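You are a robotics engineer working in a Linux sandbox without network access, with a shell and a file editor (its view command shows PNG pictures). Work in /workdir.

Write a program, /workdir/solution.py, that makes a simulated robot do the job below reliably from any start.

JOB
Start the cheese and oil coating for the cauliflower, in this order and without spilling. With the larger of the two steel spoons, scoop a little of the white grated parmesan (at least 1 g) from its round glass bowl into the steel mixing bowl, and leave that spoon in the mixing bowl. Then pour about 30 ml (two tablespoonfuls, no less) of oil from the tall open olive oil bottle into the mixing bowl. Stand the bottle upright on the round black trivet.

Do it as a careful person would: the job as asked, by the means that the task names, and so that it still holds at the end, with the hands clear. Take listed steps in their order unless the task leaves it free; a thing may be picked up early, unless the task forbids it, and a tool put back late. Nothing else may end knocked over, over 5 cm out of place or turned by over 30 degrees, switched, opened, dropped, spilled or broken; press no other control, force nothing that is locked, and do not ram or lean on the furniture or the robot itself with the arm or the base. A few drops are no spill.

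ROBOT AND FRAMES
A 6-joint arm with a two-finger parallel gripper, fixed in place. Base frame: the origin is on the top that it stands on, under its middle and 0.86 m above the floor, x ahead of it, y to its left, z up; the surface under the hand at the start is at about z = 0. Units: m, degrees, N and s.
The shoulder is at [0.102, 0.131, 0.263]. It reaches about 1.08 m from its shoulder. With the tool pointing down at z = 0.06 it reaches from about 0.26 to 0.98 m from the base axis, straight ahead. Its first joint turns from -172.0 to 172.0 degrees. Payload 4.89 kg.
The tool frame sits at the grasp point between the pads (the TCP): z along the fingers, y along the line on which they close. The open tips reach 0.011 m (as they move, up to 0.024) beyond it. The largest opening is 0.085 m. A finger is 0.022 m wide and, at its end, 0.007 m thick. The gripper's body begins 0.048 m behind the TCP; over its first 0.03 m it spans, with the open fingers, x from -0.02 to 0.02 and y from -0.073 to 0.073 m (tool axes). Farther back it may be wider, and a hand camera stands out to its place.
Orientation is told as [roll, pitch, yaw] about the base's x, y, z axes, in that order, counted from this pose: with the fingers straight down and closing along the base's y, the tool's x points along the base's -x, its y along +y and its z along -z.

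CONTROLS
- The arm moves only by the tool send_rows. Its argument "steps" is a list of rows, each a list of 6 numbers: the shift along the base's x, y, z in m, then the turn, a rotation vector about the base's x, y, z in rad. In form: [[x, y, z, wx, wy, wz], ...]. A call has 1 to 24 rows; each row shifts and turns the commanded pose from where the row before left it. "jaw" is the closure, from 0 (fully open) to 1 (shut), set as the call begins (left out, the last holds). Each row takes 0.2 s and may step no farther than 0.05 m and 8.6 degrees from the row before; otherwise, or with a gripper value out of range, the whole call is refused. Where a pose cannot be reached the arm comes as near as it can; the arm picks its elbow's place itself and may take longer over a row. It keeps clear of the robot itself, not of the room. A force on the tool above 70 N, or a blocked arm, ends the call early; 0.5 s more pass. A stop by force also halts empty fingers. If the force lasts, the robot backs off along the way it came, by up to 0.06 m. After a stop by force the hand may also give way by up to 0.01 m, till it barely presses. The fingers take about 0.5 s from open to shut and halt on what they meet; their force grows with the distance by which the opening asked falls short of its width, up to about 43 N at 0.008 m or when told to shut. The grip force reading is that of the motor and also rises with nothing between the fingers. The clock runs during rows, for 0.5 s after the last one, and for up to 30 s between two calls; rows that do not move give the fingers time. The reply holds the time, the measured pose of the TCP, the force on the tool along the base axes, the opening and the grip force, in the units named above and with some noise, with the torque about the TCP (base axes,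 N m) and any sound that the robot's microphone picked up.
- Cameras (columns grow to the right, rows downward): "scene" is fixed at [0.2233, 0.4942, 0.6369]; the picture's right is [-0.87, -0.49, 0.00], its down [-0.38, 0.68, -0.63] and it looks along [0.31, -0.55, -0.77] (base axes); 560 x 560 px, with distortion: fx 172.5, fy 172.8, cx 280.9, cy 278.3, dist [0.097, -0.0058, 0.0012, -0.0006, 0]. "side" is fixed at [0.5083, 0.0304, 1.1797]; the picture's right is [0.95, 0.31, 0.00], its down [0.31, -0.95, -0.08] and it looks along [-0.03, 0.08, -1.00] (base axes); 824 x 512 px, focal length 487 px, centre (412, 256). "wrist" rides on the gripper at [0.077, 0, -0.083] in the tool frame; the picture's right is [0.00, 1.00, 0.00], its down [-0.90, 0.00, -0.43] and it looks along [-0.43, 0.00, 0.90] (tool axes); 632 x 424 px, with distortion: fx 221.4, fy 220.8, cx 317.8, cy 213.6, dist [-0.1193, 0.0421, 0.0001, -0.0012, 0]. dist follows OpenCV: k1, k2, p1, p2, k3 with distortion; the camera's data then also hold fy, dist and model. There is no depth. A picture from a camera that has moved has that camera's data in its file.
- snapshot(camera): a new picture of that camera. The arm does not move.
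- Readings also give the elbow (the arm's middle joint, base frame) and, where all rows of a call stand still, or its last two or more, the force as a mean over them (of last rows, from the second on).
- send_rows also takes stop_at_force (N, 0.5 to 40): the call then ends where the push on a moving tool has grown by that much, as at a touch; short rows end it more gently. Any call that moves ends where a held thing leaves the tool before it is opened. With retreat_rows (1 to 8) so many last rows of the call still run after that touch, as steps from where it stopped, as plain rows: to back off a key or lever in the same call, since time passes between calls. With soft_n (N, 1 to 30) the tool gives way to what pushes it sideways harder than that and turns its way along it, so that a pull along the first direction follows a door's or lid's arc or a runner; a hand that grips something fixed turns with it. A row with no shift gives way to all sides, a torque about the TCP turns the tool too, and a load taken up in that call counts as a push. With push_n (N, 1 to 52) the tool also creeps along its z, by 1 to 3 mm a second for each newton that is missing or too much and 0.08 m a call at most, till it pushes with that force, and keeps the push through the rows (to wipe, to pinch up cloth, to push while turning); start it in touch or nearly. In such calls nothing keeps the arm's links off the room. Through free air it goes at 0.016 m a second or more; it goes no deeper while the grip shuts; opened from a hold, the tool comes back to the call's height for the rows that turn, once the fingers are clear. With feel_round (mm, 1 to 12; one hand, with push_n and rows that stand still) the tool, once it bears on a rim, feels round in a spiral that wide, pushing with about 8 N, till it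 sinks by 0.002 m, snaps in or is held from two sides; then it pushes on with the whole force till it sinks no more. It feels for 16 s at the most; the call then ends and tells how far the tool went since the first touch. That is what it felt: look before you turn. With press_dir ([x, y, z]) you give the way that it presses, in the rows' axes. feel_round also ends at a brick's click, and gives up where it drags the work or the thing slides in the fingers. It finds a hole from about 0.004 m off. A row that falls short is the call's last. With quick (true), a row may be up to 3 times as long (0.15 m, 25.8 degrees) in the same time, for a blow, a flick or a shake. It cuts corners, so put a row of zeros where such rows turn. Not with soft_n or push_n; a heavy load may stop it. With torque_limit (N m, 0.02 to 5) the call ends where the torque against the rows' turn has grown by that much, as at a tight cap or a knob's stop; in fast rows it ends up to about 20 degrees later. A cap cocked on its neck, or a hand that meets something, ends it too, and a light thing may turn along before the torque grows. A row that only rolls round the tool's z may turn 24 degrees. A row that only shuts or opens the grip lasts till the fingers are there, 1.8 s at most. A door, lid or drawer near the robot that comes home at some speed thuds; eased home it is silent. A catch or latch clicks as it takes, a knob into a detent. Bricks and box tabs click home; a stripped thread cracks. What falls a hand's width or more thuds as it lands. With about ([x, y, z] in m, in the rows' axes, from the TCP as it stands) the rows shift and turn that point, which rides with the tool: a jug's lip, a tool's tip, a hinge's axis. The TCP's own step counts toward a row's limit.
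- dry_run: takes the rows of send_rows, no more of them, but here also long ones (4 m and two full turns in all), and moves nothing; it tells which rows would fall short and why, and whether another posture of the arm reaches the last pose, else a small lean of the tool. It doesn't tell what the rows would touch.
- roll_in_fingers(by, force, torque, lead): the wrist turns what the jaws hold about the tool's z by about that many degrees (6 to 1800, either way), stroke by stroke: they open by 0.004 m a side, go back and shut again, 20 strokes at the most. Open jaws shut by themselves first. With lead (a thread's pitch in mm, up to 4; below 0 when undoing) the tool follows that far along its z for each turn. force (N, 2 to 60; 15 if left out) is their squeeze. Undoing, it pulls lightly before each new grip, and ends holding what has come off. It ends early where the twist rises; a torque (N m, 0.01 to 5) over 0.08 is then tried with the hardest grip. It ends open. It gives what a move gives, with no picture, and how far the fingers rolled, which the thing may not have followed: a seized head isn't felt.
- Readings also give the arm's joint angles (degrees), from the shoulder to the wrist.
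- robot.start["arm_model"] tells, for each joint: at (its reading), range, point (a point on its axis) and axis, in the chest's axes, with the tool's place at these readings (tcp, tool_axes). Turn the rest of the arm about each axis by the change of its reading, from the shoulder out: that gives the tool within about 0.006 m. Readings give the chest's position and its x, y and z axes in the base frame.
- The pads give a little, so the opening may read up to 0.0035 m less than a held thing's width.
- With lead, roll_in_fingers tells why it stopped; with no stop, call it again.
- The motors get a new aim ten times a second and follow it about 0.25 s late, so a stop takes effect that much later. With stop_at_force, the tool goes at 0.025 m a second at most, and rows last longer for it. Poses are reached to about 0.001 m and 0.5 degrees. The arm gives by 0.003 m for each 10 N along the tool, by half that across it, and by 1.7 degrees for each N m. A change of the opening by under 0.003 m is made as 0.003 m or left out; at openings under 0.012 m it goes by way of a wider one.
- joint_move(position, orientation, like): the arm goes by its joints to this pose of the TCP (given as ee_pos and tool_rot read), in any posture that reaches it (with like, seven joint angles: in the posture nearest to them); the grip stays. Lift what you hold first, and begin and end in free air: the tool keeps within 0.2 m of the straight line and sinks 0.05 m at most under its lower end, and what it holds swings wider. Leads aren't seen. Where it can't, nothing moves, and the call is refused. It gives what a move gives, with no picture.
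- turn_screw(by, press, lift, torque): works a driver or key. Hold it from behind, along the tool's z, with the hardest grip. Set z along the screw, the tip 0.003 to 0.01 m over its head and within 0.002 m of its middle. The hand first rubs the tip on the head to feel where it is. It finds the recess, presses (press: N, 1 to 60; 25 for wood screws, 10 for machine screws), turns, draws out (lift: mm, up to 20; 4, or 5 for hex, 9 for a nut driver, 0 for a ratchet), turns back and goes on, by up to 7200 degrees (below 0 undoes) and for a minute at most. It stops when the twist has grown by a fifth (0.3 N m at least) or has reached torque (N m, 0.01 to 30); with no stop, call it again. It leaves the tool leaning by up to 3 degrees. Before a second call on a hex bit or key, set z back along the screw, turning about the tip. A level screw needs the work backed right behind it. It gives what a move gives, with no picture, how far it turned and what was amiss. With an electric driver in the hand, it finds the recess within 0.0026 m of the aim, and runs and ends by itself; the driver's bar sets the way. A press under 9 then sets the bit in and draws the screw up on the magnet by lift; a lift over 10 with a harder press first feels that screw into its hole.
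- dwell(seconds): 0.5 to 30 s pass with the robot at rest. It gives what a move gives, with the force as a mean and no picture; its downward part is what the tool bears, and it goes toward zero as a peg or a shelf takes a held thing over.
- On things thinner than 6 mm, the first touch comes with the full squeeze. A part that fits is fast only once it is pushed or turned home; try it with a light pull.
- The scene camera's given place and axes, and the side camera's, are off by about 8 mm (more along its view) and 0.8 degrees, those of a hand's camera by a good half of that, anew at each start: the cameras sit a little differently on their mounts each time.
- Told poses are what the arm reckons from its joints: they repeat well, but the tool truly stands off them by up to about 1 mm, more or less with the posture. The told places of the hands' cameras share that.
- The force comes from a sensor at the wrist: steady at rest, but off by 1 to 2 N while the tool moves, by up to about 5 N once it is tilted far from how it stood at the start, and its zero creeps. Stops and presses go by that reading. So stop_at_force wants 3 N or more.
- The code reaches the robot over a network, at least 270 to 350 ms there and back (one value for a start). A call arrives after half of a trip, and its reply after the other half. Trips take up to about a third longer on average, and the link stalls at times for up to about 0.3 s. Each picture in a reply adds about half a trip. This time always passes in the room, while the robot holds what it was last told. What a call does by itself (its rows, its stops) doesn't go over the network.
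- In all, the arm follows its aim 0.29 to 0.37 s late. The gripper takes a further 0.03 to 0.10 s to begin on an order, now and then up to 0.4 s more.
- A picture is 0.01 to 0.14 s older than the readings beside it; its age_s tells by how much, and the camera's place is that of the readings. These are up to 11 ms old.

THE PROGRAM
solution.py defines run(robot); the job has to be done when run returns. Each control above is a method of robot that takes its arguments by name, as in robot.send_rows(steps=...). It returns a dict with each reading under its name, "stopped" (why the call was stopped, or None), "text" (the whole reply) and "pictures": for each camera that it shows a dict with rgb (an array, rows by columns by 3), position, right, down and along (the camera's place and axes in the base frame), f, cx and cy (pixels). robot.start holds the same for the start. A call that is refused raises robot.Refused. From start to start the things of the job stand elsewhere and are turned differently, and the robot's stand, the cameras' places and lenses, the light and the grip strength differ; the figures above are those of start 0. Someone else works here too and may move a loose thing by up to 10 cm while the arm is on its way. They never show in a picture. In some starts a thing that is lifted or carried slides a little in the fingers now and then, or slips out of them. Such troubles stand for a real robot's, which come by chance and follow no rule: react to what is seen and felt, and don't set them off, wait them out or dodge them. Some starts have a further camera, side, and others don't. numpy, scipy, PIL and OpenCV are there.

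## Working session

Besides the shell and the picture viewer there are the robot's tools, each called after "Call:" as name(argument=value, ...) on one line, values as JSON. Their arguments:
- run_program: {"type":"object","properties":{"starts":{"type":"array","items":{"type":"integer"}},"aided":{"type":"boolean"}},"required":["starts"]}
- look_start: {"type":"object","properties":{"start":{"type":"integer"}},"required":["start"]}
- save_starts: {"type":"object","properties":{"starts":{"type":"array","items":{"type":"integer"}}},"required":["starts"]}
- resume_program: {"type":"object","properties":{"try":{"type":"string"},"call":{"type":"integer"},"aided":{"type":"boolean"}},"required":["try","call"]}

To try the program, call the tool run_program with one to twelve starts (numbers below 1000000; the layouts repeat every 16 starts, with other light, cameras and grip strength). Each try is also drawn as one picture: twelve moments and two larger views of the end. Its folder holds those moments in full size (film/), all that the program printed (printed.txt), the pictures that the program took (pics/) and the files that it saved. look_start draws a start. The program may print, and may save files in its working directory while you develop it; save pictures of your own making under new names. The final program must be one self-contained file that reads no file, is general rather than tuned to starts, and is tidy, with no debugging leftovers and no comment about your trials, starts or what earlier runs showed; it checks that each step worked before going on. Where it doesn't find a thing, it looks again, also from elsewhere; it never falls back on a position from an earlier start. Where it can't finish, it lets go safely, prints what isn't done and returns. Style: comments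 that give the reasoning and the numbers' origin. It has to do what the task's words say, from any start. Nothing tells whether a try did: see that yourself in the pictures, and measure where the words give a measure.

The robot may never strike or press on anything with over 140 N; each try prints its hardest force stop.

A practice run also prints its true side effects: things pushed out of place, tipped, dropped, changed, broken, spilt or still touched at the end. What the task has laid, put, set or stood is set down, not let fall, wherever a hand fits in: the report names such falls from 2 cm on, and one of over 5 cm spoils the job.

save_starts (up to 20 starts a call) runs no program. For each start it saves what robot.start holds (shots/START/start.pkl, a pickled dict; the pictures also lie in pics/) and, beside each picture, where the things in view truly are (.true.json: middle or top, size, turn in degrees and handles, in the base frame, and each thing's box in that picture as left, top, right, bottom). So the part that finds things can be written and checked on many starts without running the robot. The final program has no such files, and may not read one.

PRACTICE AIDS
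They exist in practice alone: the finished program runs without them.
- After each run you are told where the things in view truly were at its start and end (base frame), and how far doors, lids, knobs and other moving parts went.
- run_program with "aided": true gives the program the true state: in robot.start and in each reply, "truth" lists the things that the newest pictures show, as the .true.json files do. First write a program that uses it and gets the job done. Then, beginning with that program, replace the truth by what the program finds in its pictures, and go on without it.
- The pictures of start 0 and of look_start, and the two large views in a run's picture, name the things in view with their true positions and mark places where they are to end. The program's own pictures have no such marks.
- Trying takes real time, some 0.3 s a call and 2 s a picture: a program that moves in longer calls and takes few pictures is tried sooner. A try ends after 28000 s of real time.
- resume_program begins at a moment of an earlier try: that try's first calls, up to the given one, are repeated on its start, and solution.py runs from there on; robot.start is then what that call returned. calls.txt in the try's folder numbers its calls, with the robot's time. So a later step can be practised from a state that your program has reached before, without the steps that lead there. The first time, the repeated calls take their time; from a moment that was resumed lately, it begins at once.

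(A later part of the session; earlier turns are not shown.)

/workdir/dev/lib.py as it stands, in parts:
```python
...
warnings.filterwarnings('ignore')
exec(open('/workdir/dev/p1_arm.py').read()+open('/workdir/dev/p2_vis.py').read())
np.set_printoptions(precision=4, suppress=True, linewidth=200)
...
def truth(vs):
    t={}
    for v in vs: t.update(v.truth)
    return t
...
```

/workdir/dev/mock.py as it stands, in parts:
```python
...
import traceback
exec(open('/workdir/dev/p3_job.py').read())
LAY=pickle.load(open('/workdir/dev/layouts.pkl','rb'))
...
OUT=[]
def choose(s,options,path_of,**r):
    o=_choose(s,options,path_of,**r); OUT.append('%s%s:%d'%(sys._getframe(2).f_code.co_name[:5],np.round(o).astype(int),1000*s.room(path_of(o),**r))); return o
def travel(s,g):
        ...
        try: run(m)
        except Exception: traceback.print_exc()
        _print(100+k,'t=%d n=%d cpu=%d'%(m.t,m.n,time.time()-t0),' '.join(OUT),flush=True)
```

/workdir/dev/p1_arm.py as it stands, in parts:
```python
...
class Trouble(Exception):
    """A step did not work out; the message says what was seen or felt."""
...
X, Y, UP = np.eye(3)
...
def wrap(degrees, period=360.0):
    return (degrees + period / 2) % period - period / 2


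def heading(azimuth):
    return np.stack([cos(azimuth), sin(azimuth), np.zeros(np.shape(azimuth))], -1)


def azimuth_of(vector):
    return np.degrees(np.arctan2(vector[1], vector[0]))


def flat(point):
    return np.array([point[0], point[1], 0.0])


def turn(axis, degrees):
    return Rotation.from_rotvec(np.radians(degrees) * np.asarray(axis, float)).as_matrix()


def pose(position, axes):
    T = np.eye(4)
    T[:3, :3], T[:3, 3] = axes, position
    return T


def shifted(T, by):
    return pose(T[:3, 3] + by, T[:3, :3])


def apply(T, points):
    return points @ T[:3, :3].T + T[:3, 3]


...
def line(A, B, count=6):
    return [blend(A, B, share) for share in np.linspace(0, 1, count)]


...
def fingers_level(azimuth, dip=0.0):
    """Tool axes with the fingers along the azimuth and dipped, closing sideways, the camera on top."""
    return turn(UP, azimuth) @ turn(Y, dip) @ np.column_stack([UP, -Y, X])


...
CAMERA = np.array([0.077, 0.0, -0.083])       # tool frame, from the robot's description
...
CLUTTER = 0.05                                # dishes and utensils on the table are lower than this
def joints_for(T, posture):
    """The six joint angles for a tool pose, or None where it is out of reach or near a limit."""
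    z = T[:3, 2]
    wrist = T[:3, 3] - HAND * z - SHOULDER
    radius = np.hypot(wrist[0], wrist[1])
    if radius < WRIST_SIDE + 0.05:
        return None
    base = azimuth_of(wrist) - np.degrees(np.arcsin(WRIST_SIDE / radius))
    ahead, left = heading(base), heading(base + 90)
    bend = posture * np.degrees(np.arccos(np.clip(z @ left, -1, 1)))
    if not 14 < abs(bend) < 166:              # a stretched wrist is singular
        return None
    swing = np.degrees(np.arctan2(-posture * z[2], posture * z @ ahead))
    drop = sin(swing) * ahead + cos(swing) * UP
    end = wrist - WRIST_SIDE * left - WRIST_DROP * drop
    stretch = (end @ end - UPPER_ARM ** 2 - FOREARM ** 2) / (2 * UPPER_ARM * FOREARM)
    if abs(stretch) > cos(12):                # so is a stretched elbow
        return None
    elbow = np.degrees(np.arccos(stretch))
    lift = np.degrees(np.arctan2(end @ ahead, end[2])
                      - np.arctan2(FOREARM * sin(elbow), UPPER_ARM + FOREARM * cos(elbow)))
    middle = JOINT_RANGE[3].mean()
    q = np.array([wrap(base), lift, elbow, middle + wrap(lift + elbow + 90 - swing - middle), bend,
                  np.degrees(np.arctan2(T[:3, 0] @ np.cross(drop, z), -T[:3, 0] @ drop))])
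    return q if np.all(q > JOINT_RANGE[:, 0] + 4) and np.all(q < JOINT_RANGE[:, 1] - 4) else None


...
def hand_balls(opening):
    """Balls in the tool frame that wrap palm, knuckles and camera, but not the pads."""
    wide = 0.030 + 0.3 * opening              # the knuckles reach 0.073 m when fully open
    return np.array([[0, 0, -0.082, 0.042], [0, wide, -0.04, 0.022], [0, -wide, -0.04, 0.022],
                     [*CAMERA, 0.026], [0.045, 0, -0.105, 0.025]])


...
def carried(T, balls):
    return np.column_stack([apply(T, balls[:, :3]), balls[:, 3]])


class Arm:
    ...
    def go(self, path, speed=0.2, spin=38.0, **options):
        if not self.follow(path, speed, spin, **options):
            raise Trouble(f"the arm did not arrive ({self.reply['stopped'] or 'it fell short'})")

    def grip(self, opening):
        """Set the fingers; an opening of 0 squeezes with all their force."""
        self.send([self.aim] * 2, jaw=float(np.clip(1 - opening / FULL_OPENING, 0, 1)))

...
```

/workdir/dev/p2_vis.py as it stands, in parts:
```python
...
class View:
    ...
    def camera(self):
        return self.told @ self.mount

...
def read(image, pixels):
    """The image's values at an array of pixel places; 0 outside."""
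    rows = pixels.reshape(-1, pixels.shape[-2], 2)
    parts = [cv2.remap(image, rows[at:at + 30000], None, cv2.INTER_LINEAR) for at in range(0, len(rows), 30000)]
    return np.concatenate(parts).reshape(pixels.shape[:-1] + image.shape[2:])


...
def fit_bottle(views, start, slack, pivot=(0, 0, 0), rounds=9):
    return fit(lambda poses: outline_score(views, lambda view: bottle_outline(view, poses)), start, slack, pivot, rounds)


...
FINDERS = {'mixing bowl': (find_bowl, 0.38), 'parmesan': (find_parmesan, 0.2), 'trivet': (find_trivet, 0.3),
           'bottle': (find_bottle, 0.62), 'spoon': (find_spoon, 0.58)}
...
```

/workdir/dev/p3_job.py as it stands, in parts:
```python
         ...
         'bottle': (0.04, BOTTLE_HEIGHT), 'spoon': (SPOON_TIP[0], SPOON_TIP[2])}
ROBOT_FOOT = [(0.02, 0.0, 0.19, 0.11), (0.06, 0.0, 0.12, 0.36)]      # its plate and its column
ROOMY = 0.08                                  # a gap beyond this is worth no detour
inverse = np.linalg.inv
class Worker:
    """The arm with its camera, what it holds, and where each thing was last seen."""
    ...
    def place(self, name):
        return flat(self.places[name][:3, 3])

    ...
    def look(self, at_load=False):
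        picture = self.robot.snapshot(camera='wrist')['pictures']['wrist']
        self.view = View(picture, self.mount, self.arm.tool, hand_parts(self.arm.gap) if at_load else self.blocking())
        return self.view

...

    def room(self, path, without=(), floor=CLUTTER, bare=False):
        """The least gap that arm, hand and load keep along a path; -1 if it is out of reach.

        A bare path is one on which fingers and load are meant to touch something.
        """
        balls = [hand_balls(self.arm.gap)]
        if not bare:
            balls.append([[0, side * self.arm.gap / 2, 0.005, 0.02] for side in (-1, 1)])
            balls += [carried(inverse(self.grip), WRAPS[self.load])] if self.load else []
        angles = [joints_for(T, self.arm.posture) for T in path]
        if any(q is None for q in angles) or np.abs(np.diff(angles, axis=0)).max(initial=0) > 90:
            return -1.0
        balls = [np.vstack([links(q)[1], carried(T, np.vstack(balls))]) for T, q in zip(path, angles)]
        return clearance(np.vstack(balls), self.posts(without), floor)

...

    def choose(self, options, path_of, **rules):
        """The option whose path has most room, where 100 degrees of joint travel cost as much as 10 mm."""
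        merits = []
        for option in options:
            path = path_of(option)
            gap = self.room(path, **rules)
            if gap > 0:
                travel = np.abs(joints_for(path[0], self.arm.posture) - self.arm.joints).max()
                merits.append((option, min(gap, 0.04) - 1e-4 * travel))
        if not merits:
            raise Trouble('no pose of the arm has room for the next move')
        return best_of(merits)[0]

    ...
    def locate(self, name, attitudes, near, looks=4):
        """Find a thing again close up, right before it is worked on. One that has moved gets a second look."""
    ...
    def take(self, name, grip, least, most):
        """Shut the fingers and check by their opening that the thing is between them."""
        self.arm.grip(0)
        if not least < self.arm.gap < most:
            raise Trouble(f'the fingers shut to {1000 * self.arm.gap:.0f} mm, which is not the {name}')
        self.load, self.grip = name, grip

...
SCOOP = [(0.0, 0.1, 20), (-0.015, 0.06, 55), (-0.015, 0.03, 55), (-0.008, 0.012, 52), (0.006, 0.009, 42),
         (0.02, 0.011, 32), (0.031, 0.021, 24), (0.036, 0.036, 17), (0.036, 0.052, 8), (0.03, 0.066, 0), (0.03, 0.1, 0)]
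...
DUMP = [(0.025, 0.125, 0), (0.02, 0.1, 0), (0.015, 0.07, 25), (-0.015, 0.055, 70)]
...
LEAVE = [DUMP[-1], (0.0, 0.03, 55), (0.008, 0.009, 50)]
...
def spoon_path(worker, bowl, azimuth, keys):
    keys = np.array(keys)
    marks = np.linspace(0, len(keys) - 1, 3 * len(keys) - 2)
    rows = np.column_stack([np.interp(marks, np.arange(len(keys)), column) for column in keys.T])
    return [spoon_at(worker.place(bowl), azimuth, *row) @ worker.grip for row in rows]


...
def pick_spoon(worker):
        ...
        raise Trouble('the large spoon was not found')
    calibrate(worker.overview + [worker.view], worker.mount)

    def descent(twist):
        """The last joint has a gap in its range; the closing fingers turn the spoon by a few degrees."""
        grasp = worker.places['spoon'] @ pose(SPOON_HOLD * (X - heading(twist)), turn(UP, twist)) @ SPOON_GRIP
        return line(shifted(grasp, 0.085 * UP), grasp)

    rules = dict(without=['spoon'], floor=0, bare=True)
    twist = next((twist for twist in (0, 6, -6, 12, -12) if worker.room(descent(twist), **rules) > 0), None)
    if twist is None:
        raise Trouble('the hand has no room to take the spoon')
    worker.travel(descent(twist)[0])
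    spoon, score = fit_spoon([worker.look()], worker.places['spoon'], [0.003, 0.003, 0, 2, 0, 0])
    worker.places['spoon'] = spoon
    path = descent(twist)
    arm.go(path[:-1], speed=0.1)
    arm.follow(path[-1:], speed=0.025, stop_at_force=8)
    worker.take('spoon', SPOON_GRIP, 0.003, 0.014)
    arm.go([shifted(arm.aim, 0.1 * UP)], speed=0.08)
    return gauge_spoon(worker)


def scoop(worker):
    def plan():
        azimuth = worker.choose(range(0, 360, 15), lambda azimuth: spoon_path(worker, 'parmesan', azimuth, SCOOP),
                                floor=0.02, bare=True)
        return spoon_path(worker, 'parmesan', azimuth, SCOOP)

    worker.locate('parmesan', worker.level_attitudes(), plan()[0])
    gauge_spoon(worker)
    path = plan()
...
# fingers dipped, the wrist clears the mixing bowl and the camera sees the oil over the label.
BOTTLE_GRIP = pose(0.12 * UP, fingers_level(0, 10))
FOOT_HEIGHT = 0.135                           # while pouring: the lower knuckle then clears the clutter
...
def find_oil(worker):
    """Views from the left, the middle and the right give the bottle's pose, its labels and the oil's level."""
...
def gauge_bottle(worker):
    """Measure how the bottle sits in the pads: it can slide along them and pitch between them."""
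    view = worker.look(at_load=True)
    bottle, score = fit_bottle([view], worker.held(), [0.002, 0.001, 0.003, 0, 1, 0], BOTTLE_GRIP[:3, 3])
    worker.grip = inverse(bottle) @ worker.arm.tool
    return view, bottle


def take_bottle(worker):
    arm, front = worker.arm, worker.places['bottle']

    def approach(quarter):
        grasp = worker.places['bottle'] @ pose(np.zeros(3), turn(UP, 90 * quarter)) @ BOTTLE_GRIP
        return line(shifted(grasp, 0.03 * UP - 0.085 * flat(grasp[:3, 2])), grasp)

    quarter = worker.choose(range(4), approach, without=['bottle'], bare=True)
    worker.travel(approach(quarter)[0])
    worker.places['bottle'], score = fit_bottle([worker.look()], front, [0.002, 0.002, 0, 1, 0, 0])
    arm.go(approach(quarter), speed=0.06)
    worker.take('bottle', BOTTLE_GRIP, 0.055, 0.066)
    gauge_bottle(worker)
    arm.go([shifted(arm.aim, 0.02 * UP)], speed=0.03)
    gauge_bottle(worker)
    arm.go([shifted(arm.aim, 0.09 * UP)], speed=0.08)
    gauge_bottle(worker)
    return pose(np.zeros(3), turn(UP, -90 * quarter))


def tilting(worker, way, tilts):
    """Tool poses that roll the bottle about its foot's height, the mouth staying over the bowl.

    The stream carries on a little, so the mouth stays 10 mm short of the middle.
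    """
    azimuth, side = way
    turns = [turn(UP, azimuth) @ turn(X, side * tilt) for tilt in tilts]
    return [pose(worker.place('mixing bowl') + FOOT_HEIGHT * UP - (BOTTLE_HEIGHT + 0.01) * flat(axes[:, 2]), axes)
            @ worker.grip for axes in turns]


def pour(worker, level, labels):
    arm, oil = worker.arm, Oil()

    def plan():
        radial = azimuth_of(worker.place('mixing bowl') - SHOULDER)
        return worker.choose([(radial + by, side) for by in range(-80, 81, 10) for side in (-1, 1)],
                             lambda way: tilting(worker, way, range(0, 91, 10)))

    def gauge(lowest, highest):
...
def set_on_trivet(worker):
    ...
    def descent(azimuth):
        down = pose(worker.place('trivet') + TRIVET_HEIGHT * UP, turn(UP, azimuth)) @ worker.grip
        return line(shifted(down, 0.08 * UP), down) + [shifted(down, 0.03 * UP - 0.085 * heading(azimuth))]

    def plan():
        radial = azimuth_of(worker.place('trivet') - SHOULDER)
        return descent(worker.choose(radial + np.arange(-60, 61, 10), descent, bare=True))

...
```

```bash
cd /workdir/dev; python3 - <<'E'
s=open('p3_job.py').read()
def rep(a,b):
    global s
    assert s.count(a)==1,(s.count(a),a)
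    s=s.replace(a,b)
rep("(0.06, 0.0, 0.12, 0.36)","(0.06, 0.0, 0.1, 0.36)")
rep('''    def room(self, path, without=(), floor=CLUTTER, bare=False):
        """The least gap that arm, hand and load keep along a path; -1 if it is out of reach.

        A bare path is one on which fingers and load are meant to touch something.
        """
        balls = [hand_balls(self.arm.gap)]
        if not bare:
            balls.append([[0, side * self.arm.gap / 2, 0.005, 0.02] for side in (-1, 1)])
            balls += [carried(inverse(self.grip), WRAPS[self.load])] if self.load else []
''','''    def room(self, path, without=(), floor=CLUTTER):
        """The least gap that arm, hand and load keep along a path; -1 if it is out of reach."""
        balls = [hand_balls(self.arm.gap)] + ([carried(inverse(self.grip), WRAPS[self.load])] if self.load else [])
''')
rep('''    def choose(self, options, path_of, **rules):
        """The option whose path has most room, where 100 degrees of joint travel cost as much as 10 mm."""
        merits = []
        for option in options:
            path = path_of(option)
            gap = self.room(path, **rules)
            if gap > 0:
                travel = np.abs(joints_for(path[0], self.arm.posture) - self.arm.joints).max()
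                merits.append((option, min(gap, 0.04) - 1e-4 * travel))
''','''    def choose(self, options, path_of, cost=lambda option: 0, **rules):
        """The option whose path has most room, less its cost; 100 degrees of joint travel cost 0.01 m."""
        merits = []
        for option in options:
            path = path_of(option)
            gap = self.room(path, **rules)
            if gap > 0:
                travel = np.abs(joints_for(path[0], self.arm.posture) - self.arm.joints).max()
                merits.append((option, min(gap, 0.035) - 1e-4 * travel - cost(option)))
''')
rep('''    rules = dict(without=['spoon'], floor=0, bare=True)
    twist = next((twist for twist in (0, 6, -6, 12, -12) if worker.room(descent(twist), **rules) > 0), None)
    if twist is None:
        raise Trouble('the hand has no room to take the spoon')
''','''    twist = worker.choose((0, 6, -6, 12, -12), descent, lambda twist: abs(twist) / 100, without=['spoon'], floor=-1)
''')
rep('''lambda azimuth: spoon_path(worker, 'parmesan', azimuth, SCOOP),
                                floor=0.02, bare=True)''','''lambda azimuth: spoon_path(worker, 'parmesan', azimuth, SCOOP), floor=-1)''')
rep('''    def plan():
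        """The handle is to point away from the bottle, where it hinders neither taking nor pouring."""
        toward = azimuth_of(worker.place('bottle') - worker.place('mixing bowl'))
        return worker.choose(toward + np.arange(-45, 46, 15),
                             lambda azimuth: spoon_path(worker, 'mixing bowl', azimuth, DUMP + LEAVE),
                             without=['mixing bowl'], bare=True, floor=0.02)
''','''    def in_the_way(azimuth):
        """The handle will stand out 0.125 m, as high as the wrist that needs 0.45 m behind the bottle."""
        return max(0.47 - np.linalg.norm(worker.place('mixing bowl') - 0.125 * heading(azimuth) - worker.place('bottle')), 0)

    def plan():
        return worker.choose(range(0, 360, 15), lambda azimuth: spoon_path(worker, 'mixing bowl', azimuth, DUMP + LEAVE),
                             in_the_way, without=['mixing bowl'], floor=-1)
''')
a=s.index("def take_bottle"); b=s.index("def tilting")
s=s[:a]+'''def take_bottle(worker):
    """Returns the turn that leads from the held bottle's frame, x away from the hand, to its labels' frame."""
    arm = worker.arm

    def grip_for(option):
        return pose(GRIP_HEIGHT * UP - option[2] * X, fingers_level(0, option[3]))

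    def approach(option):
        grasp = worker.places['bottle'] @ pose(np.zeros(3), turn(UP, option[0] + option[1])) @ grip_for(option)
        back = -flat(grasp[:3, 2])
        return line(shifted(grasp, 0.03 * UP + 0.085 * back), grasp) + [shifted(grasp, 0.02 * UP),
                                                                       shifted(grasp, 0.11 * UP + 0.03 * back)]

    # At the edge of its reach the hand stops short of the bottle's axis, comes in askew (the closing
    # pads then turn the bottle square) or gives up its dip. A face without a label shows the oil best.
    options = [(face, askew, short, dip) for face in (0, 90, 180, 270) for askew in range(-28, 29, 7)
               for short, dip in ((0, 10), (0.012, 10), (0.012, 0))]
    option = worker.choose(options, approach, without=['bottle'],
                           cost=lambda o: 0.006 * (o[0] == 180) + 0.003 * (o[0] == 0) + abs(o[1]) / 700 + o[2] - o[3] / 500)
    worker.travel(approach(option)[0])
    worker.places['bottle'], score = fit_bottle([worker.look()], worker.places['bottle'], [0.002, 0.002, 0, 1, 0, 0])
    *path, raised, lifted = approach(option)
    arm.go(path, speed=0.06)
    worker.take('bottle', grip_for(option), 0.055, 0.066)
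    gauge_bottle(worker)
    arm.go([raised], speed=0.03)
    gauge_bottle(worker)
    arm.go([lifted], speed=0.08)
    gauge_bottle(worker)
    return pose(np.zeros(3), turn(UP, -option[0]))


'''+s[b:]
rep("BOTTLE_GRIP = pose(0.12 * UP, fingers_level(0, 10))","GRIP_HEIGHT = 0.12")
rep("BOTTLE_GRIP[:3, 3])","worker.grip[:3, 3])")
rep("descent, bare=True))","descent, floor=-1))")
rep('''    worker.look()
    find_oil(worker)
''','''    worker.look()
    worker.locate('trivet', [fingers_level(azimuth_of(arm.aim[:3, 2]), dip) for dip in (10, 25, 40)], arm.aim)
''')
open('p3_job.py','w').write(s)
s=open('p1_arm.py').read()
rep('''that wrap palm, knuckles and camera, but not the pads."""''','''that wrap palm, knuckles, pads and camera."""''')
rep('''    return np.array([[0, 0, -0.082, 0.042], [0, wide, -0.04, 0.022], [0, -wide, -0.04, 0.022],
                     [*CAMERA, 0.026], [0.045, 0, -0.105, 0.025]])''','''    fingers = [[0, side * y, z, radius] for side in (-1, 1) for y, z, radius in ((wide, -0.04, 0.022), (opening / 2, 0.005, 0.02))]
    return np.array(fingers + [[0, 0, -0.082, 0.042], [*CAMERA, 0.026], [0.045, 0, -0.105, 0.025]])''')
open('p1_arm.py','w').write(s)
E
sed -i "s/np.round(o).astype(int)/(np.round(o).astype(int) if np.size(o)<3 else o)/" mock.py; python3 mock.py
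```

```text
100 t=37 n=11 cpu=0 vs4/15
101 t=35 n=11 cpu=0 vs4/18
102 t=33 n=10 cpu=0 vs4/11
103 t=38 n=11 cpu=0 vs4/25
104 t=41 n=12 cpu=0 vs4/46
105 t=37 n=11 cpu=0 vs4/24
106 t=41 n=12 cpu=0 vs4/22
107 t=37 n=11 cpu=0 vs4/11
108 t=41 n=12 cpu=0 vs4/25
109 t=37 n=11 cpu=0 vs4/19
110 t=38 n=11 cpu=0 vs7/4
111 t=41 n=12 cpu=0 vs4/29
112 t=33 n=10 cpu=0 vs4/48
113 t=43 n=12 cpu=0 vs6/7
114 t=41 n=12 cpu=0 vs4/14
115 t=35 n=11 cpu=0 vs4/26Traceback (most recent call last):
  File "/workdir/dev/mock.py", line 65, in <module>
    try: run(m)
         ~~~^^^
  File "<string>", line 430, in run
  File "<string>", line 267, in add_cheese
  File "<string>", line 212, in pick_spoon
TypeError: choose() takes 3 positional arguments but 4 were given
Traceback (most recent call last):
  File "/workdir/dev/mock.py", line 65, in <module>
    try: run(m)
         ~~~^^^
  File "<string>", line 430, in run
  File "<string>", line 267, in add_cheese
  File "<string>", line 212, in pick_spoon
TypeError: choose() takes 3 positional arguments but 4 were given
Traceback (most recent call last):
  File "/workdir/dev/mock.py", line 65, in <module>
    try: run(m)
         ~~~^^^
  File "<string>", line 430, in run
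  File "<string>", line 267, in add_cheese
  File "<string>", line 212, in pick_spoon
TypeError: choose() takes 3 positional arguments but 4 were given
Traceback (most recent call last):
  File "/workdir/dev/mock.py", line 65, in <module>
    try: run(m)
         ~~~^^^
  File "<string>", line 430, in run
  File "<string>", line 267, in add_cheese
  File "<string>", line 212, in pick_spoon
TypeError: choose() takes 3 positional arguments but 4 were given
Traceback (most recent call last):
  File "/workdir/dev/mock.py", line 65, in <module>
    try: run(m)
         ~~~^^^
  File "<string>", line 430, in run
  File "<string>", line 267, in add_cheese
  File "<string>", line 212, in pick_spoon
TypeError: choose() takes 3 positional arguments but 4 were given
Traceback (most recent call last):
  File "/workdir/dev/mock.py", line 65, in <module>
    try: run(m)
         ~~~^^^
  File "<string>", line 430, in run
  File "<string>", line 267, in add_cheese
  File "<string>", line 212, in pick_spoon
TypeError: choose() takes 3 positional arguments but 4 were given
Traceback (most recent call last):
  File "/workdir/dev/mock.py", line 65, in <module>
    try: run(m)
         ~~~^^^
  File "<string>", line 430, in run
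  File "<string>", line 267, in add_cheese
  File "<string>", line 212, in pick_spoon
TypeError: choose() takes 3 positional arguments but 4 were given
Traceback (most recent call last):
  File "/workdir/dev/mock.py", line 65, in <module>
    try: run(m)
         ~~~^^^
  File "<string>", line 430, in run
  File "<string>", line 267, in add_cheese
  File "<string>", line 212, in pick_spoon
TypeError: choose() takes 3 positional arguments but 4 were given
Traceback (most recent call last):
  File "/workdir/dev/mock.py", line 65, in <module>
    try: run(m)
         ~~~^^^
  File "<string>", line 430, in run
  File "<string>", line 267, in add_cheese
  File "<string>", line 212, in pick_spoon
TypeError: choose() takes 3 positional arguments but 4 were given
Traceback (most recent call last):
  File "/workdir/dev/mock.py", line 65, in <module>
    try: run(m)
         ~~~^^^
  File "<string>", line 430, in run
  File "<string>", line 267, in add_cheese
  File "<string>", line 212, in pick_spoon
TypeError: choose() takes 3 positional arguments but 4 were given
Traceback (most recent call last):
  File "/workdir/dev/mock.py", line 65, in <module>
    try: run(m)
         ~~~^^^
  File "<string>", line 430, in run
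  File "<string>", line 267, in add_cheese
  File "<string>", line 212, in pick_spoon
TypeError: choose() takes 3 positional arguments but 4 were given
Traceback (most recent call last):
  File "/workdir/dev/mock.py", line 65, in <module>
    try: run(m)
         ~~~^^^
  File "<string>", line 430, in run
  File "<string>", line 267, in add_cheese
  File "<string>", line 212, in pick_spoon
TypeError: choose() takes 3 positional arguments but 4 were given
Traceback (most recent call last):
  File "/workdir/dev/mock.py", line 65, in <module>
    try: run(m)
         ~~~^^^
  File "<string>", line 430, in run
  File "<string>", line 267, in add_cheese
  File "<string>", line 212, in pick_spoon
TypeError: choose() takes 3 positional arguments but 4 were given
Traceback (most recent call last):
  File "/workdir/dev/mock.py", line 65, in <module>
    try: run(m)
         ~~~^^^
  File "<string>", line 430, in run
  File "<string>", line 267, in add_cheese
  File "<string>", line 212, in pick_spoon
TypeError: choose() takes 3 positional arguments but 4 were given
Traceback (most recent call last):
  File "/workdir/dev/mock.py", line 65, in <module>
    try: run(m)
         ~~~^^^
  File "<string>", line 430, in run
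  File "<string>", line 267, in add_cheese
  File "<string>", line 212, in pick_spoon
TypeError: choose() takes 3 positional arguments but 4 were given
Traceback (most recent call last):
  File "/workdir/dev/mock.py", line 65, in <module>
    try: run(m)
         ~~~^^^
  File "<string>", line 430, in run
  File "<string>", line 267, in add_cheese
  File "<string>", line 212, in pick_spoon
TypeError: choose() takes 3 positional arguments but 4 were given
```

```bash
cd /workdir/dev; sed -i "s/def choose(s,options,path_of,\*\*r):/def choose(s,options,path_of,cost=lambda o:0,**r):/; s/o=_choose(s,options,path_of,\*\*r)/o=_choose(s,options,path_of,cost,**r)/; s/except Exception: traceback.print_exc()/except Exception: traceback.print_exc(); break/" mock.py; python3 mock.py 2>&1
```

```text
100 t=228 n=62 cpu=2 vs4/15 add_c0:96 scoop120:14 vp5/49 scoop120:14 leave75:32 vm12/45 T(locate)19 leave60:31 vm6/36 add_o(90, 0, 0, 10):40 pour[-81   1]:14 vm34/8 pour[-61   1]:14 set_o-2:139 vt38/2 set_o-42:254 vt7/30
101 t=224 n=61 cpu=2 vs4/18 add_c0:94 scoop120:14 vp5/49 scoop120:14 leave90:27 vm14/44 T(locate)19 leave75:27 vm6/31 add_o(0, 0, 0, 10):40 pour[-47   1]:14 vm34/43 pour[-47   1]:14 set_o-2:139 vt38/2 set_o-42:214 vt7/30
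102 t=225 n=62 cpu=2 vs4/11 add_c0:92 scoop120:14 vp5/49 scoop120:14 leave75:41 vm12/44 T(locate)19 leave60:36 vm6/36 add_o(90, 0, 0, 10):40 pour[-58   1]:14 vm34/32 pour[-58   1]:14 set_o-2:139 vt38/2 set_o-42:254 vt7/29
103 t=204 n=56 cpu=2 vs4/25 add_c0:48 scoop210:28 vp10/35 scoop210:28 leave255:209 vm12/45 leave255:209 vm6/39 add_o(180, 14, 0, 10):40 pour[-111   -1]:14 vm34/21 pour[-121    1]:14 set_o-60:162 vt38/30 set_o-60:162 vt7/29
104 t=226 n=62 cpu=2 vs4/46 add_c0:50 scoop90:39 vp8/35 scoop90:39 leave30:135 vm13/29 leave30:135 vm6/42 add_o(90, 0, 0, 10):40 pour[-65   1]:14 vm34/40 pour[-15   1]:14 set_o12:97 vt38/11 set_o-18:175 vt3/30
105 t=212 n=58 cpu=2 vs4/24 add_c0:81 scoop210:28 vp10/35 scoop210:28 leave225:200 vm14/29 leave240:192 vm6/50 add_o(90, 0, 0, 10):40 pour[-82  -1]:14 vm34/7 pour[-102   -1]:14 set_o-59:132 vt38/59 set_o-39:34 vt7/30
106 t=231 n=62 cpu=2 vs4/22 add_c0:153 scoop90:12 vp8/35 scoop90:12 leave30:27 vm16/14 leave30:27 vm6/42 add_o(270, 0, 0, 10):40 pour[-101    1]:14 vm34/86 pour[-101    1]:14 set_o-52:143 vt34/23 set_o-92:244 vt8/30
107 t=211 n=58 cpu=2 vs4/11 add_c0:39 scoop210:28 vp10/35 scoop210:28 leave225:231 vm14/29 leave240:219 vm6/50 add_o(0, -14, 0, 10):40 pour[-1 -1]:14 vm34/73 pour[-111    1]:14 set_o-60:123 vt38/59 set_o-50:80 vt4/30
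108 t=249 n=66 cpu=2 vs4/25 add_c0:140 scoop120:22 vp5/49 scoop120:22 leave90:41 vm14/44 leave60:42 vm6/36 add_o(90, 0, 0, 10):40 pour[-77   1]:14 vm34/12 pour[-57   1]:14 set_o-12:167 vt38/12 set_o-42:254 vt7/30
109 t=214 n=58 cpu=2 vs4/19 add_c0:113 scoop90:19 vp4/77 scoop90:19 leave45:37 vm14/29 leave15:42 vm6/34 add_o(0, 0, 0, 10):40 pour[-105    1]:14 vm34/29 pour[-125    1]:14 set_o-88:173 vt34/13 set_o-98:180 vt8/29
110 t=213 n=58 cpu=2 vs7/4 add_c0:88 scoop210:28 vp10/35 scoop210:28 leave0:197 vm14/45 leave345:147 vm6/34 add_o(180, 7, 0, 10):40 pour[-102    1]:14 vm34/2 pour[-72   1]:14 set_o-31:164 vt38/30 set_o-31:164 vt3/29
111 t=226 n=61 cpu=2 vs4/29 add_c0:93 scoop120:14 vp5/49 scoop120:14 leave75:32 vm12/45 T(locate)19 leave75:32 vm6/31 add_o(0, 0, 0, 10):40 pour[-49   1]:14 vm34/40 pour[-49   1]:14 set_o-2:139 vt38/2 set_o-42:223 vt7/30
112 t=223 n=60 cpu=2 vs4/48 add_c0:64 scoop120:14 vp5/49 scoop120:14 leave75:63 vm12/44 T(locate)19 leave60:50 vm6/36 add_o(0, 0, 0, 10):40 pour[-54   1]:14 vm34/36 pour[-44   1]:14 set_o6:100 vt38/6 set_o-44:214 vt7/30
113 t=217 n=59 cpu=2 vs6/7 add_c0:105 scoop90:12 vp8/35 scoop90:12 leave30:41 vm13/29 leave30:41 vm6/42 add_o(90, 0, 0, 10):40 pour[-104    1]:14 vm34/28 pour[-124    1]:14 set_o-85:180 vt34/9 set_o-95:187 vt10/30
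114 t=208 n=58 cpu=2 vs4/14 add_c0:122 scoop60:26 vp6/49 scoop60:26 leave345:138 vm12/44 leave345:138 vm6/34 add_o(180, 0, 0, 10):40 pour[-103    1]:14 vm34/28 pour[-103    1]:14 set_o-71:142 vt38/19 set_o-71:142 vt7/29
115 t=210 n=58 cpu=2 vs4/26 add_c0:62 scoop255:28 vp6/49 scoop255:28 leave315:184 vm14/29 leave315:184 vm6/46 add_o(270, 0, 0, 10):40 pour[37 -1]:14 vm34/37 pour[-53   1]:14 set_o-6:117 vt38/6 set_o-26:152 vt7/30
```

```bash
cd /workdir/dev; python3 - <<'E'
s=open('p3_job.py').read()
def rep(a,b):
    global s
    assert s.count(a)==1,(s.count(a),a)
    s=s.replace(a,b)
rep('''        return worker.choose([(radial + by, side) for by in range(-80, 81, 10) for side in (-1, 1)],
                             lambda way: tilting(worker, way, range(0, 91, 10)))''','''        return worker.choose([(radial + by, side) for by in range(-80, 81, 10) for side in (-1, 1)],
                             lambda way: tilting(worker, way, range(0, 91, 10)),
                             lambda way: 1.5e-4 * abs(way[0] - radial), floor=0)''')
open('p3_job.py','w').write(s)
s=open('p1_arm.py').read()
rep("if not 14 < abs(bend) < 166:              #","if not 20 < abs(bend) < 160:              #")
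open('p1_arm.py','w').write(s)
E
cat > wrap.py <<'E'


# ---- DEV WRAPPER
import builtins, pickle, sys as _sys, time as _time, warnings, traceback as _tb
warnings.filterwarnings('ignore')
np.set_printoptions(precision=4, suppress=True, linewidth=200)
_L = open('log.txt', 'w'); _T0 = _time.time()
def log(*a): builtins.print(*a, file=_L, flush=True)
def print(*a): log('PRINT', *a); builtins.print(*a)
def _who():
    f = _sys._getframe(2); names = []
    while f: names.append(f.f_code.co_name); f = f.f_back
    return [n for n in names if n not in ('g', 'look', 'send', 'follow', 'go', 'w', 'run', '<module>')][:2]
_NAMES = {'mixing bowl': 'small mixing bowl', 'parmesan': 'parmesan bowl', 'trivet': 'trivet', 'bottle': 'olive oil bottle', 'spoon': 'spoon', 'cauliflower': 'cauliflower'}
class _Proxy:
    def __init__(s, r): s._r = r; s.start = r.start; s.Refused = r.Refused; s.n = 0; s.last = r.start; s.truth = {}; s._t(r.start); pickle.dump(dict(r.start, last={a: b for a, b in r.start.items() if a not in ('pictures', 'truth')}), open('v000_start.pkl', 'wb'))
    def _t(s, rep):
        for t in rep.get('truth', []):
            o = s.truth.get(t['name'])
            if o and t['name'] in ('small mixing bowl', 'parmesan bowl', 'trivet', 'cauliflower') and np.linalg.norm(np.subtract(o['centre'], t['centre'])) > 0.002: log('   !!MOVED', t['name'], o['centre'], t['centre'])
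            s.truth[t['name']] = t
    def __getattr__(s, name):
        f = getattr(s._r, name)
        def g(**k):
            s.n += 1; who = _who()
            try: rep = f(**k)
            except s._r.Refused as e:
                log('#%d %s REFUSED %s' % (s.n, name, e)); raise
            s._t(rep)
            if name == 'snapshot':
                d = dict(rep); d['last'] = {a: b for a, b in s.last.items() if a not in ('pictures', 'truth')}
                d['state'] = dict(mount=WORKER.mount.copy(), load=WORKER.load, grip=WORKER.grip.copy(), places=dict(WORKER.places))
                pickle.dump(d, open('v%03d_%s.pkl' % (s.n, '-'.join(who)), 'wb')); log('#%d snap %s' % (s.n, who))
            elif 'ee_pos' in rep:
                s.last = rep
                log('#%d %s %s%s t=%.1f real=%d p=%s q=%s F=%s gap=%s %s %s' % (s.n, who[0], name[:5], len(k['steps']) if 'steps' in k else '', rep['time'], _time.time() - _T0, rep['ee_pos'], [int(x) for x in rep['joint angles']], rep.get('mean force', rep['force']), rep['finger_gap'], rep['stopped'] or '', rep.get('sound', '')))
            return rep
        return g
def _vs(name, T):
    t = PROXY.truth.get(_NAMES[name])
    if not t: return str(T[:3, 3])
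    c = apply(T, np.array([0, 0, t['size'][2] / 2]))
    e = Rotation.from_matrix(T[:3, :3]).as_euler('ZYX', degrees=True)
    return '%s err=%s yaw %.1f/%s pitch,roll %.1f,%.1f/%s' % (T[:3, 3], np.round(1000 * (c - t['centre']), 1), e[0], t.get('yaw'), e[1], e[2], t.get('tilt'))
_depth = [0]
def _spy(f, name, label):
    def w(*a, **k):
        t = _time.process_time(); _depth[0] += 1
        try: r = f(*a, **k)
        finally: _depth[0] -= 1
        if _depth[0] == 0:
            if name is None: log('   ', label, r)
            else:
                for T, sc in (r[:3] if isinstance(r, list) else [r]): log('   ', label, '%.2f' % sc, _vs(name, T), 'cpu %.1f' % (_time.process_time() - t))
        return r
    return w
for _n in list(FINDERS): FINDERS[_n] = (_spy(FINDERS[_n][0], _n, 'find ' + _n), FINDERS[_n][1])
for _f, _n in (('fit_spoon', 'spoon'), ('fit_bottle', 'bottle'), ('find_bottle', 'bottle'), ('lying_spoons', 'spoon'), ('leaning_spoon', 'spoon'), ('find_cauliflower', 'cauliflower'), ('oil_level', None), ('cheese_on', None), ('cheese_in', None), ('calibrate', None), ('rim_score', None)):
    if _f in globals(): globals()[_f] = _spy(globals()[_f], _n, _f)
_init, _choose = Worker.__init__, Worker.choose
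def _init2(s, robot):
    global WORKER
    WORKER = s; _init(s, robot)
def _choose2(s, options, path_of, *a, **r):
    o = _choose(s, options, path_of, *a, **r); log('    choose', o, 'room %.3f' % s.room(path_of(o), **{k: v for k, v in r.items() if k != 'cost'})); return o
Worker.__init__, Worker.choose = _init2, _choose2
_run = run
def run(robot):
    global PROXY
    PROXY = _Proxy(robot)
    try: _run(PROXY)
    except Exception: log(_tb.format_exc()); raise
    log('mount', WORKER.mount[:3, 3] * 1000)
E
cat > mk.sh <<'E'
#!/bin/bash
cd /workdir/dev
if [ "$1" = final ]; then cat p1_arm.py p2_vis.py p3_job.py > ../solution.py; else cat p1_arm.py p2_vis.py p3_job.py wrap.py > ../solution.py; fi
python3 -m py_compile ../solution.py && wc -l ../solution.py
E
chmod +x mk.sh; ./mk.sh; python3 mock.py 2>&1 | cut -c1-330
```

```text
1318 ../solution.py
100 t=230 n=62 cpu=2 vs4/15 add_c0:96 scoop120:14 vp5/49 scoop120:14 leave75:32 vm12/45 T(locate)19 leave60:31 vm6/36 add_o(90, 0, 0, 10):40 pour[-61   1]:27 vm34/61 pour[-61   1]:27 set_o-2:139 vt38/2 set_o-32:211 vt3/30
101 t=224 n=61 cpu=2 vs4/18 add_c0:94 scoop120:14 vp5/49 scoop120:14 leave90:27 vm14/44 T(locate)19 leave75:27 vm6/31 add_o(0, 0, 0, 10):40 pour[-47   1]:27 vm34/43 pour[-47   1]:27 set_o-2:139 vt38/2 set_o-32:209 vt3/30
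102 t=225 n=62 cpu=2 vs4/11 add_c0:92 scoop120:14 vp5/49 scoop120:14 leave75:41 vm12/44 T(locate)19 leave60:36 vm6/36 add_o(90, 0, 0, 10):40 pour[-58   1]:27 vm37/32 pour[-58   1]:27 set_o-2:139 vt38/2 set_o-32:211 vt3/29
103 t=205 n=56 cpu=2 vs4/25 add_c0:48 scoop210:28 vp10/35 scoop210:28 leave255:209 vm12/45 leave255:209 vm6/39 add_o(180, 14, 0, 10):40 pour[-51  -1]:27 vm34/38 pour[-61  -1]:27 set_o-30:79 vt38/29 set_o-30:79 vt3/30
104 t=211 n=59 cpu=2 vs4/46 add_c0:50 scoop90:39 vp8/35 scoop90:39 leave30:135 vm13/29 leave30:135 vm6/42 add_o(90, 0, 0, 10):40 pour[-5  1]:27 vm34/4 pour[-5  1]:27 set_o12:97 vt38/11 set_o-18:175 vt3/30
105 t=208 n=57 cpu=2 vs4/24 add_c0:81 scoop210:28 vp10/35 scoop210:28 leave225:200 vm14/29 leave240:192 vm6/50 add_o(90, 0, 0, 10):40 pour[-42  -1]:27 vm34/32 pour[-62  -1]:27 set_o-39:34 vt38/39 set_o-39:34 vt7/30
106 t=226 n=61 cpu=2 vs4/22 add_c0:153 scoop90:12 vp8/35 scoop90:12 leave30:27 vm16/14 leave30:27 vm6/42 add_o(270, 0, 0, 10):40 pour[-101    1]:27 vm34/86 pour[-101    1]:27 set_o-52:143 vt32/21 set_o-12:66 vt7/29
107 t=208 n=57 cpu=2 vs4/11 add_c0:39 scoop210:28 vp10/35 scoop210:28 leave225:231 vm14/29 leave240:219 vm6/50 add_o(0, -14, 0, 10):40 pour[-41  -1]:27 vm34/33 pour[-61  -1]:27 set_o-50:80 vt38/49 set_o-50:80 vt4/30
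108 t=249 n=66 cpu=2 vs4/25 add_c0:140 scoop120:22 vp5/49 scoop120:22 leave90:41 vm14/44 leave60:42 vm6/36 add_o(90, 0, 0, 10):40 pour[-57   1]:27 vm37/32 pour[-57   1]:27 set_o-12:167 vt38/12 set_o-32:211 vt3/29
109 t=231 n=62 cpu=2 vs4/19 add_c0:113 scoop90:19 vp4/77 scoop90:19 leave45:37 vm14/29 leave15:42 vm6/34 add_o(0, 0, 0, 10):40 pour[-105    1]:27 vm34/89 pour[-105    1]:27 set_o-68:144 vt34/6 set_o-88:173 vt8/29
110 t=208 n=57 cpu=2 vs7/4 add_c0:88 scoop210:28 vp10/35 scoop210:28 leave0:197 vm14/45 leave345:147 vm6/34 add_o(180, 7, 0, 10):40 pour[-52   1]:27 vm34/37 pour[-62   1]:27 set_o-31:164 vt38/30 set_o-31:164 vt3/30
111 t=226 n=61 cpu=2 vs4/29 add_c0:93 scoop120:14 vp5/49 scoop120:14 leave75:32 vm12/45 T(locate)19 leave75:32 vm6/31 add_o(0, 0, 0, 10):40 pour[-49   1]:27 vm34/40 pour[-49   1]:27 set_o-2:139 vt38/2 set_o-32:211 vt3/30
112 t=208 n=57 cpu=2 vs4/48 add_c0:64 scoop120:14 vp5/49 scoop120:14 leave75:63 vm12/44 T(locate)19 leave60:50 vm6/36 add_o(0, 0, 0, 10):40 pour[-54   1]:27 vm34/53 pour[-54   1]:27 set_o-14:158 vt38/13 set_o-34:205 vt3/29
113 t=231 n=62 cpu=2 vs6/7 add_c0:105 scoop90:12 vp8/35 scoop90:12 leave30:41 vm13/29 leave30:41 vm6/42 add_o(90, 0, 0, 10):40 pour[-104    1]:27 vm34/88 pour[-104    1]:27 set_o-65:135 vt32/4 set_o-85:180 vt8/30
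114 t=209 n=58 cpu=2 vs4/14 add_c0:122 scoop60:26 vp6/49 scoop60:26 leave345:138 vm12/44 leave345:138 vm6/34 add_o(180, 0, 0, 10):40 pour[-43   1]:27 vm34/31 pour[-63   1]:27 set_o-31:64 vt38/30 set_o-31:64 vt3/30
115 t=211 n=58 cpu=2 vs4/26 add_c0:62 scoop255:28 vp6/49 scoop255:28 leave315:184 vm14/29 leave315:184 vm6/46 add_o(270, 0, 0, 10):40 pour[-3 -1]:27 vm34/2 pour[-3 -1]:27 set_o4:83 vt38/3 set_o-26:152 vt7/30
```

Call:
run_program(starts=[116,119,122,131], aided=true)

```text
start 116: the program ran to its end; ended at 175 s after 71 calls; force stops 0; side effects: oil bottle tipped; spilled 386 ml or g; oil bottle is still touched; something was spilt; picture: runs/014_start116/film.png
truly, at the start (base frame, m): spoon middle [0.585, -0.069, 0.009], turned 131.0 degrees; parmesan bowl middle [0.193, 0.34, 0.022], turned 0.0 degrees; small mixing bowl middle [0.368, -0.121, 0.039], turned 150.0 degrees; olive oil bottle middle [0.847, 0.051, 0.144], turned -124.0 degrees; trivet middle [0.66, 0.19, 0.009], turned 0.0 degrees
truly, at the end (base frame, m): spoon middle [0.338, -0.168, 0.062], turned 55.0 degrees; parmesan bowl middle [0.193, 0.34, 0.022], turned 0.0 degrees; small mixing bowl middle [0.368, -0.121, 0.039], turned 151.0 degrees; olive oil bottle middle [0.774, 0.107, 0.432], turned 19.0 degrees; trivet middle [0.66, 0.19, 0.009], turned 0.0 degrees; teaspoon middle [0.83, 0.125, 0.007], turned 4.0 degrees
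Not done: the arm did not arrive (it fell short)

start 119: the program ran to its end; ended at 58 s after 20 calls; force stops 3, the hardest at 105 N; side effects: none; picture: runs/014_start119/film.png
truly, at the start (base frame, m): spoon middle [0.7, -0.605, 0.009], turned -97.0 degrees; parmesan bowl middle [0.66, -0.038, 0.022], turned -45.0 degrees; small mixing bowl middle [0.448, -0.487, 0.039], turned 83.0 degrees; olive oil bottle middle [0.79, -0.723, 0.144], turned 108.0 degrees; trivet middle [0.884, -0.474, 0.009], turned -45.0 degrees
truly, at the end (base frame, m): spoon middle [0.7, -0.605, 0.009], turned -97.0 degrees; parmesan bowl middle [0.66, -0.038, 0.022], turned -45.0 degrees; small mixing bowl middle [0.448, -0.487, 0.039], turned 83.0 degrees; olive oil bottle middle [0.79, -0.723, 0.144], turned 108.0 degrees; trivet middle [0.884, -0.474, 0.009], turned -45.0 degrees; hot plate plug middle [0.359, 0.727, 0.16], turned -45.0 degrees; skimmer middle [0.499, 0.456, 0.009], turned 133.0 degrees; steel pot middle [0.247, 0.297, 0.139], turned -45.0 degrees
truly, parts that move: dial turns from 0 (shut) to 355 (open) degrees: 0 at the start, 0 to 0 on the way, 0 at the end
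Not done: the large spoon was not found

start 122: the program ran to its end; ended at 21 s after 13 calls; force stops 1, the hardest at 70 N; side effects: none; picture: runs/014_start122/film.png
truly, at the start (base frame, m): spoon middle [0.451, -0.52, 0.009], turned 20.0 degrees; parmesan bowl middle [0.377, 0.103, 0.022], turned -45.0 degrees; small mixing bowl middle [0.216, -0.286, 0.039], turned 167.0 degrees; olive oil bottle middle [0.637, -0.677, 0.144], turned 61.0 degrees; trivet middle [0.601, -0.332, 0.009], turned -45.0 degrees
truly, at the end (base frame, m): spoon middle [0.451, -0.52, 0.009], turned 20.0 degrees; parmesan bowl middle [0.377, 0.103, 0.022], turned -45.0 degrees; small mixing bowl middle [0.216, -0.286, 0.039], turned 167.0 degrees; olive oil bottle middle [0.637, -0.677, 0.144], turned 61.0 degrees; trivet middle [0.601, -0.332, 0.009], turned -45.0 degrees; dial middle [0.424, 0.424, 0.048], turned to 0.0 degrees (shut 0.0, open 355.0); kitchen timer middle [0.424, 0.424, 0.017], turned -45.0 degrees
truly, parts that move: dial turns from 0 (shut) to 355 (open) degrees: 0 at the start, 0 to 0 on the way, 0 at the end
Not done: the arm did not arrive (stopped in row 8: the force on the tool passed its limit at 70 N (the readings are from after the stop); the commanded pose is now the measured one)

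start 131: the program ran to its end; ended at 233 s after 97 calls; force stops 0; side effects: none; picture: runs/014_start131/film.png
truly, at the start (base frame, m): spoon middle [0.908, -0.067, 0.009], turned -124.0 degrees; parmesan bowl middle [0.493, 0.39, 0.022], turned 0.0 degrees; small mixing bowl middle [0.658, -0.027, 0.039], turned -74.0 degrees; olive oil bottle middle [1.06, 0.032, 0.144], turned 116.0 degrees; trivet middle [0.916, 0.211, 0.009], turned -99.0 degrees; salt dish middle [0.54, 0.19, 0.012], turned -1.0 degrees; pepper dish middle [0.648, 0.188, 0.012], turned 0.0 degrees
truly, at the end (base frame, m): spoon middle [0.638, -0.066, 0.058], turned 62.0 degrees; parmesan bowl middle [0.493, 0.39, 0.022], turned 0.0 degrees; small mixing bowl middle [0.658, -0.027, 0.039], turned -74.0 degrees; olive oil bottle middle [0.919, 0.206, 0.162], turned 63.0 degrees; trivet middle [0.916, 0.211, 0.009], turned -99.0 degrees; seasoning dish middle [0.768, 0.182, 0.012], turned -1.0 degrees; glass oil cup middle [0.751, 0.378, 0.022], turned 0.0 degrees; garlic dish middle [0.887, 0.376, 0.012], turned -3.0 degrees; pepper dish middle [0.648, 0.188, 0.012], turned 0.0 degrees; butter pat middle [0.635, 0.382, 0.016]; butter bowl middle [0.619, 0.38, 0.021], turned 0.0 degrees; butter pat middle [0.607, 0.369, 0.011]; butter pat middle [0.611, 0.404, 0.022]; salt dish middle [0.54, 0.19, 0.012], turned -1.0 degrees; teaspoon middle [1.13, 0.175, 0.007], turned 4.0 degrees; potted succulent middle [1.016, 0.648, 0.071], turned 0.0 degrees
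truly, parts that move: dial turns from 0 (shut) to 355 (open) degrees: 0 at the start, 0 to 0 on the way, 0 at the end
45.5 ml of oil poured 87.74230234664577 87.62955796789463 22 4.771777810195488
```

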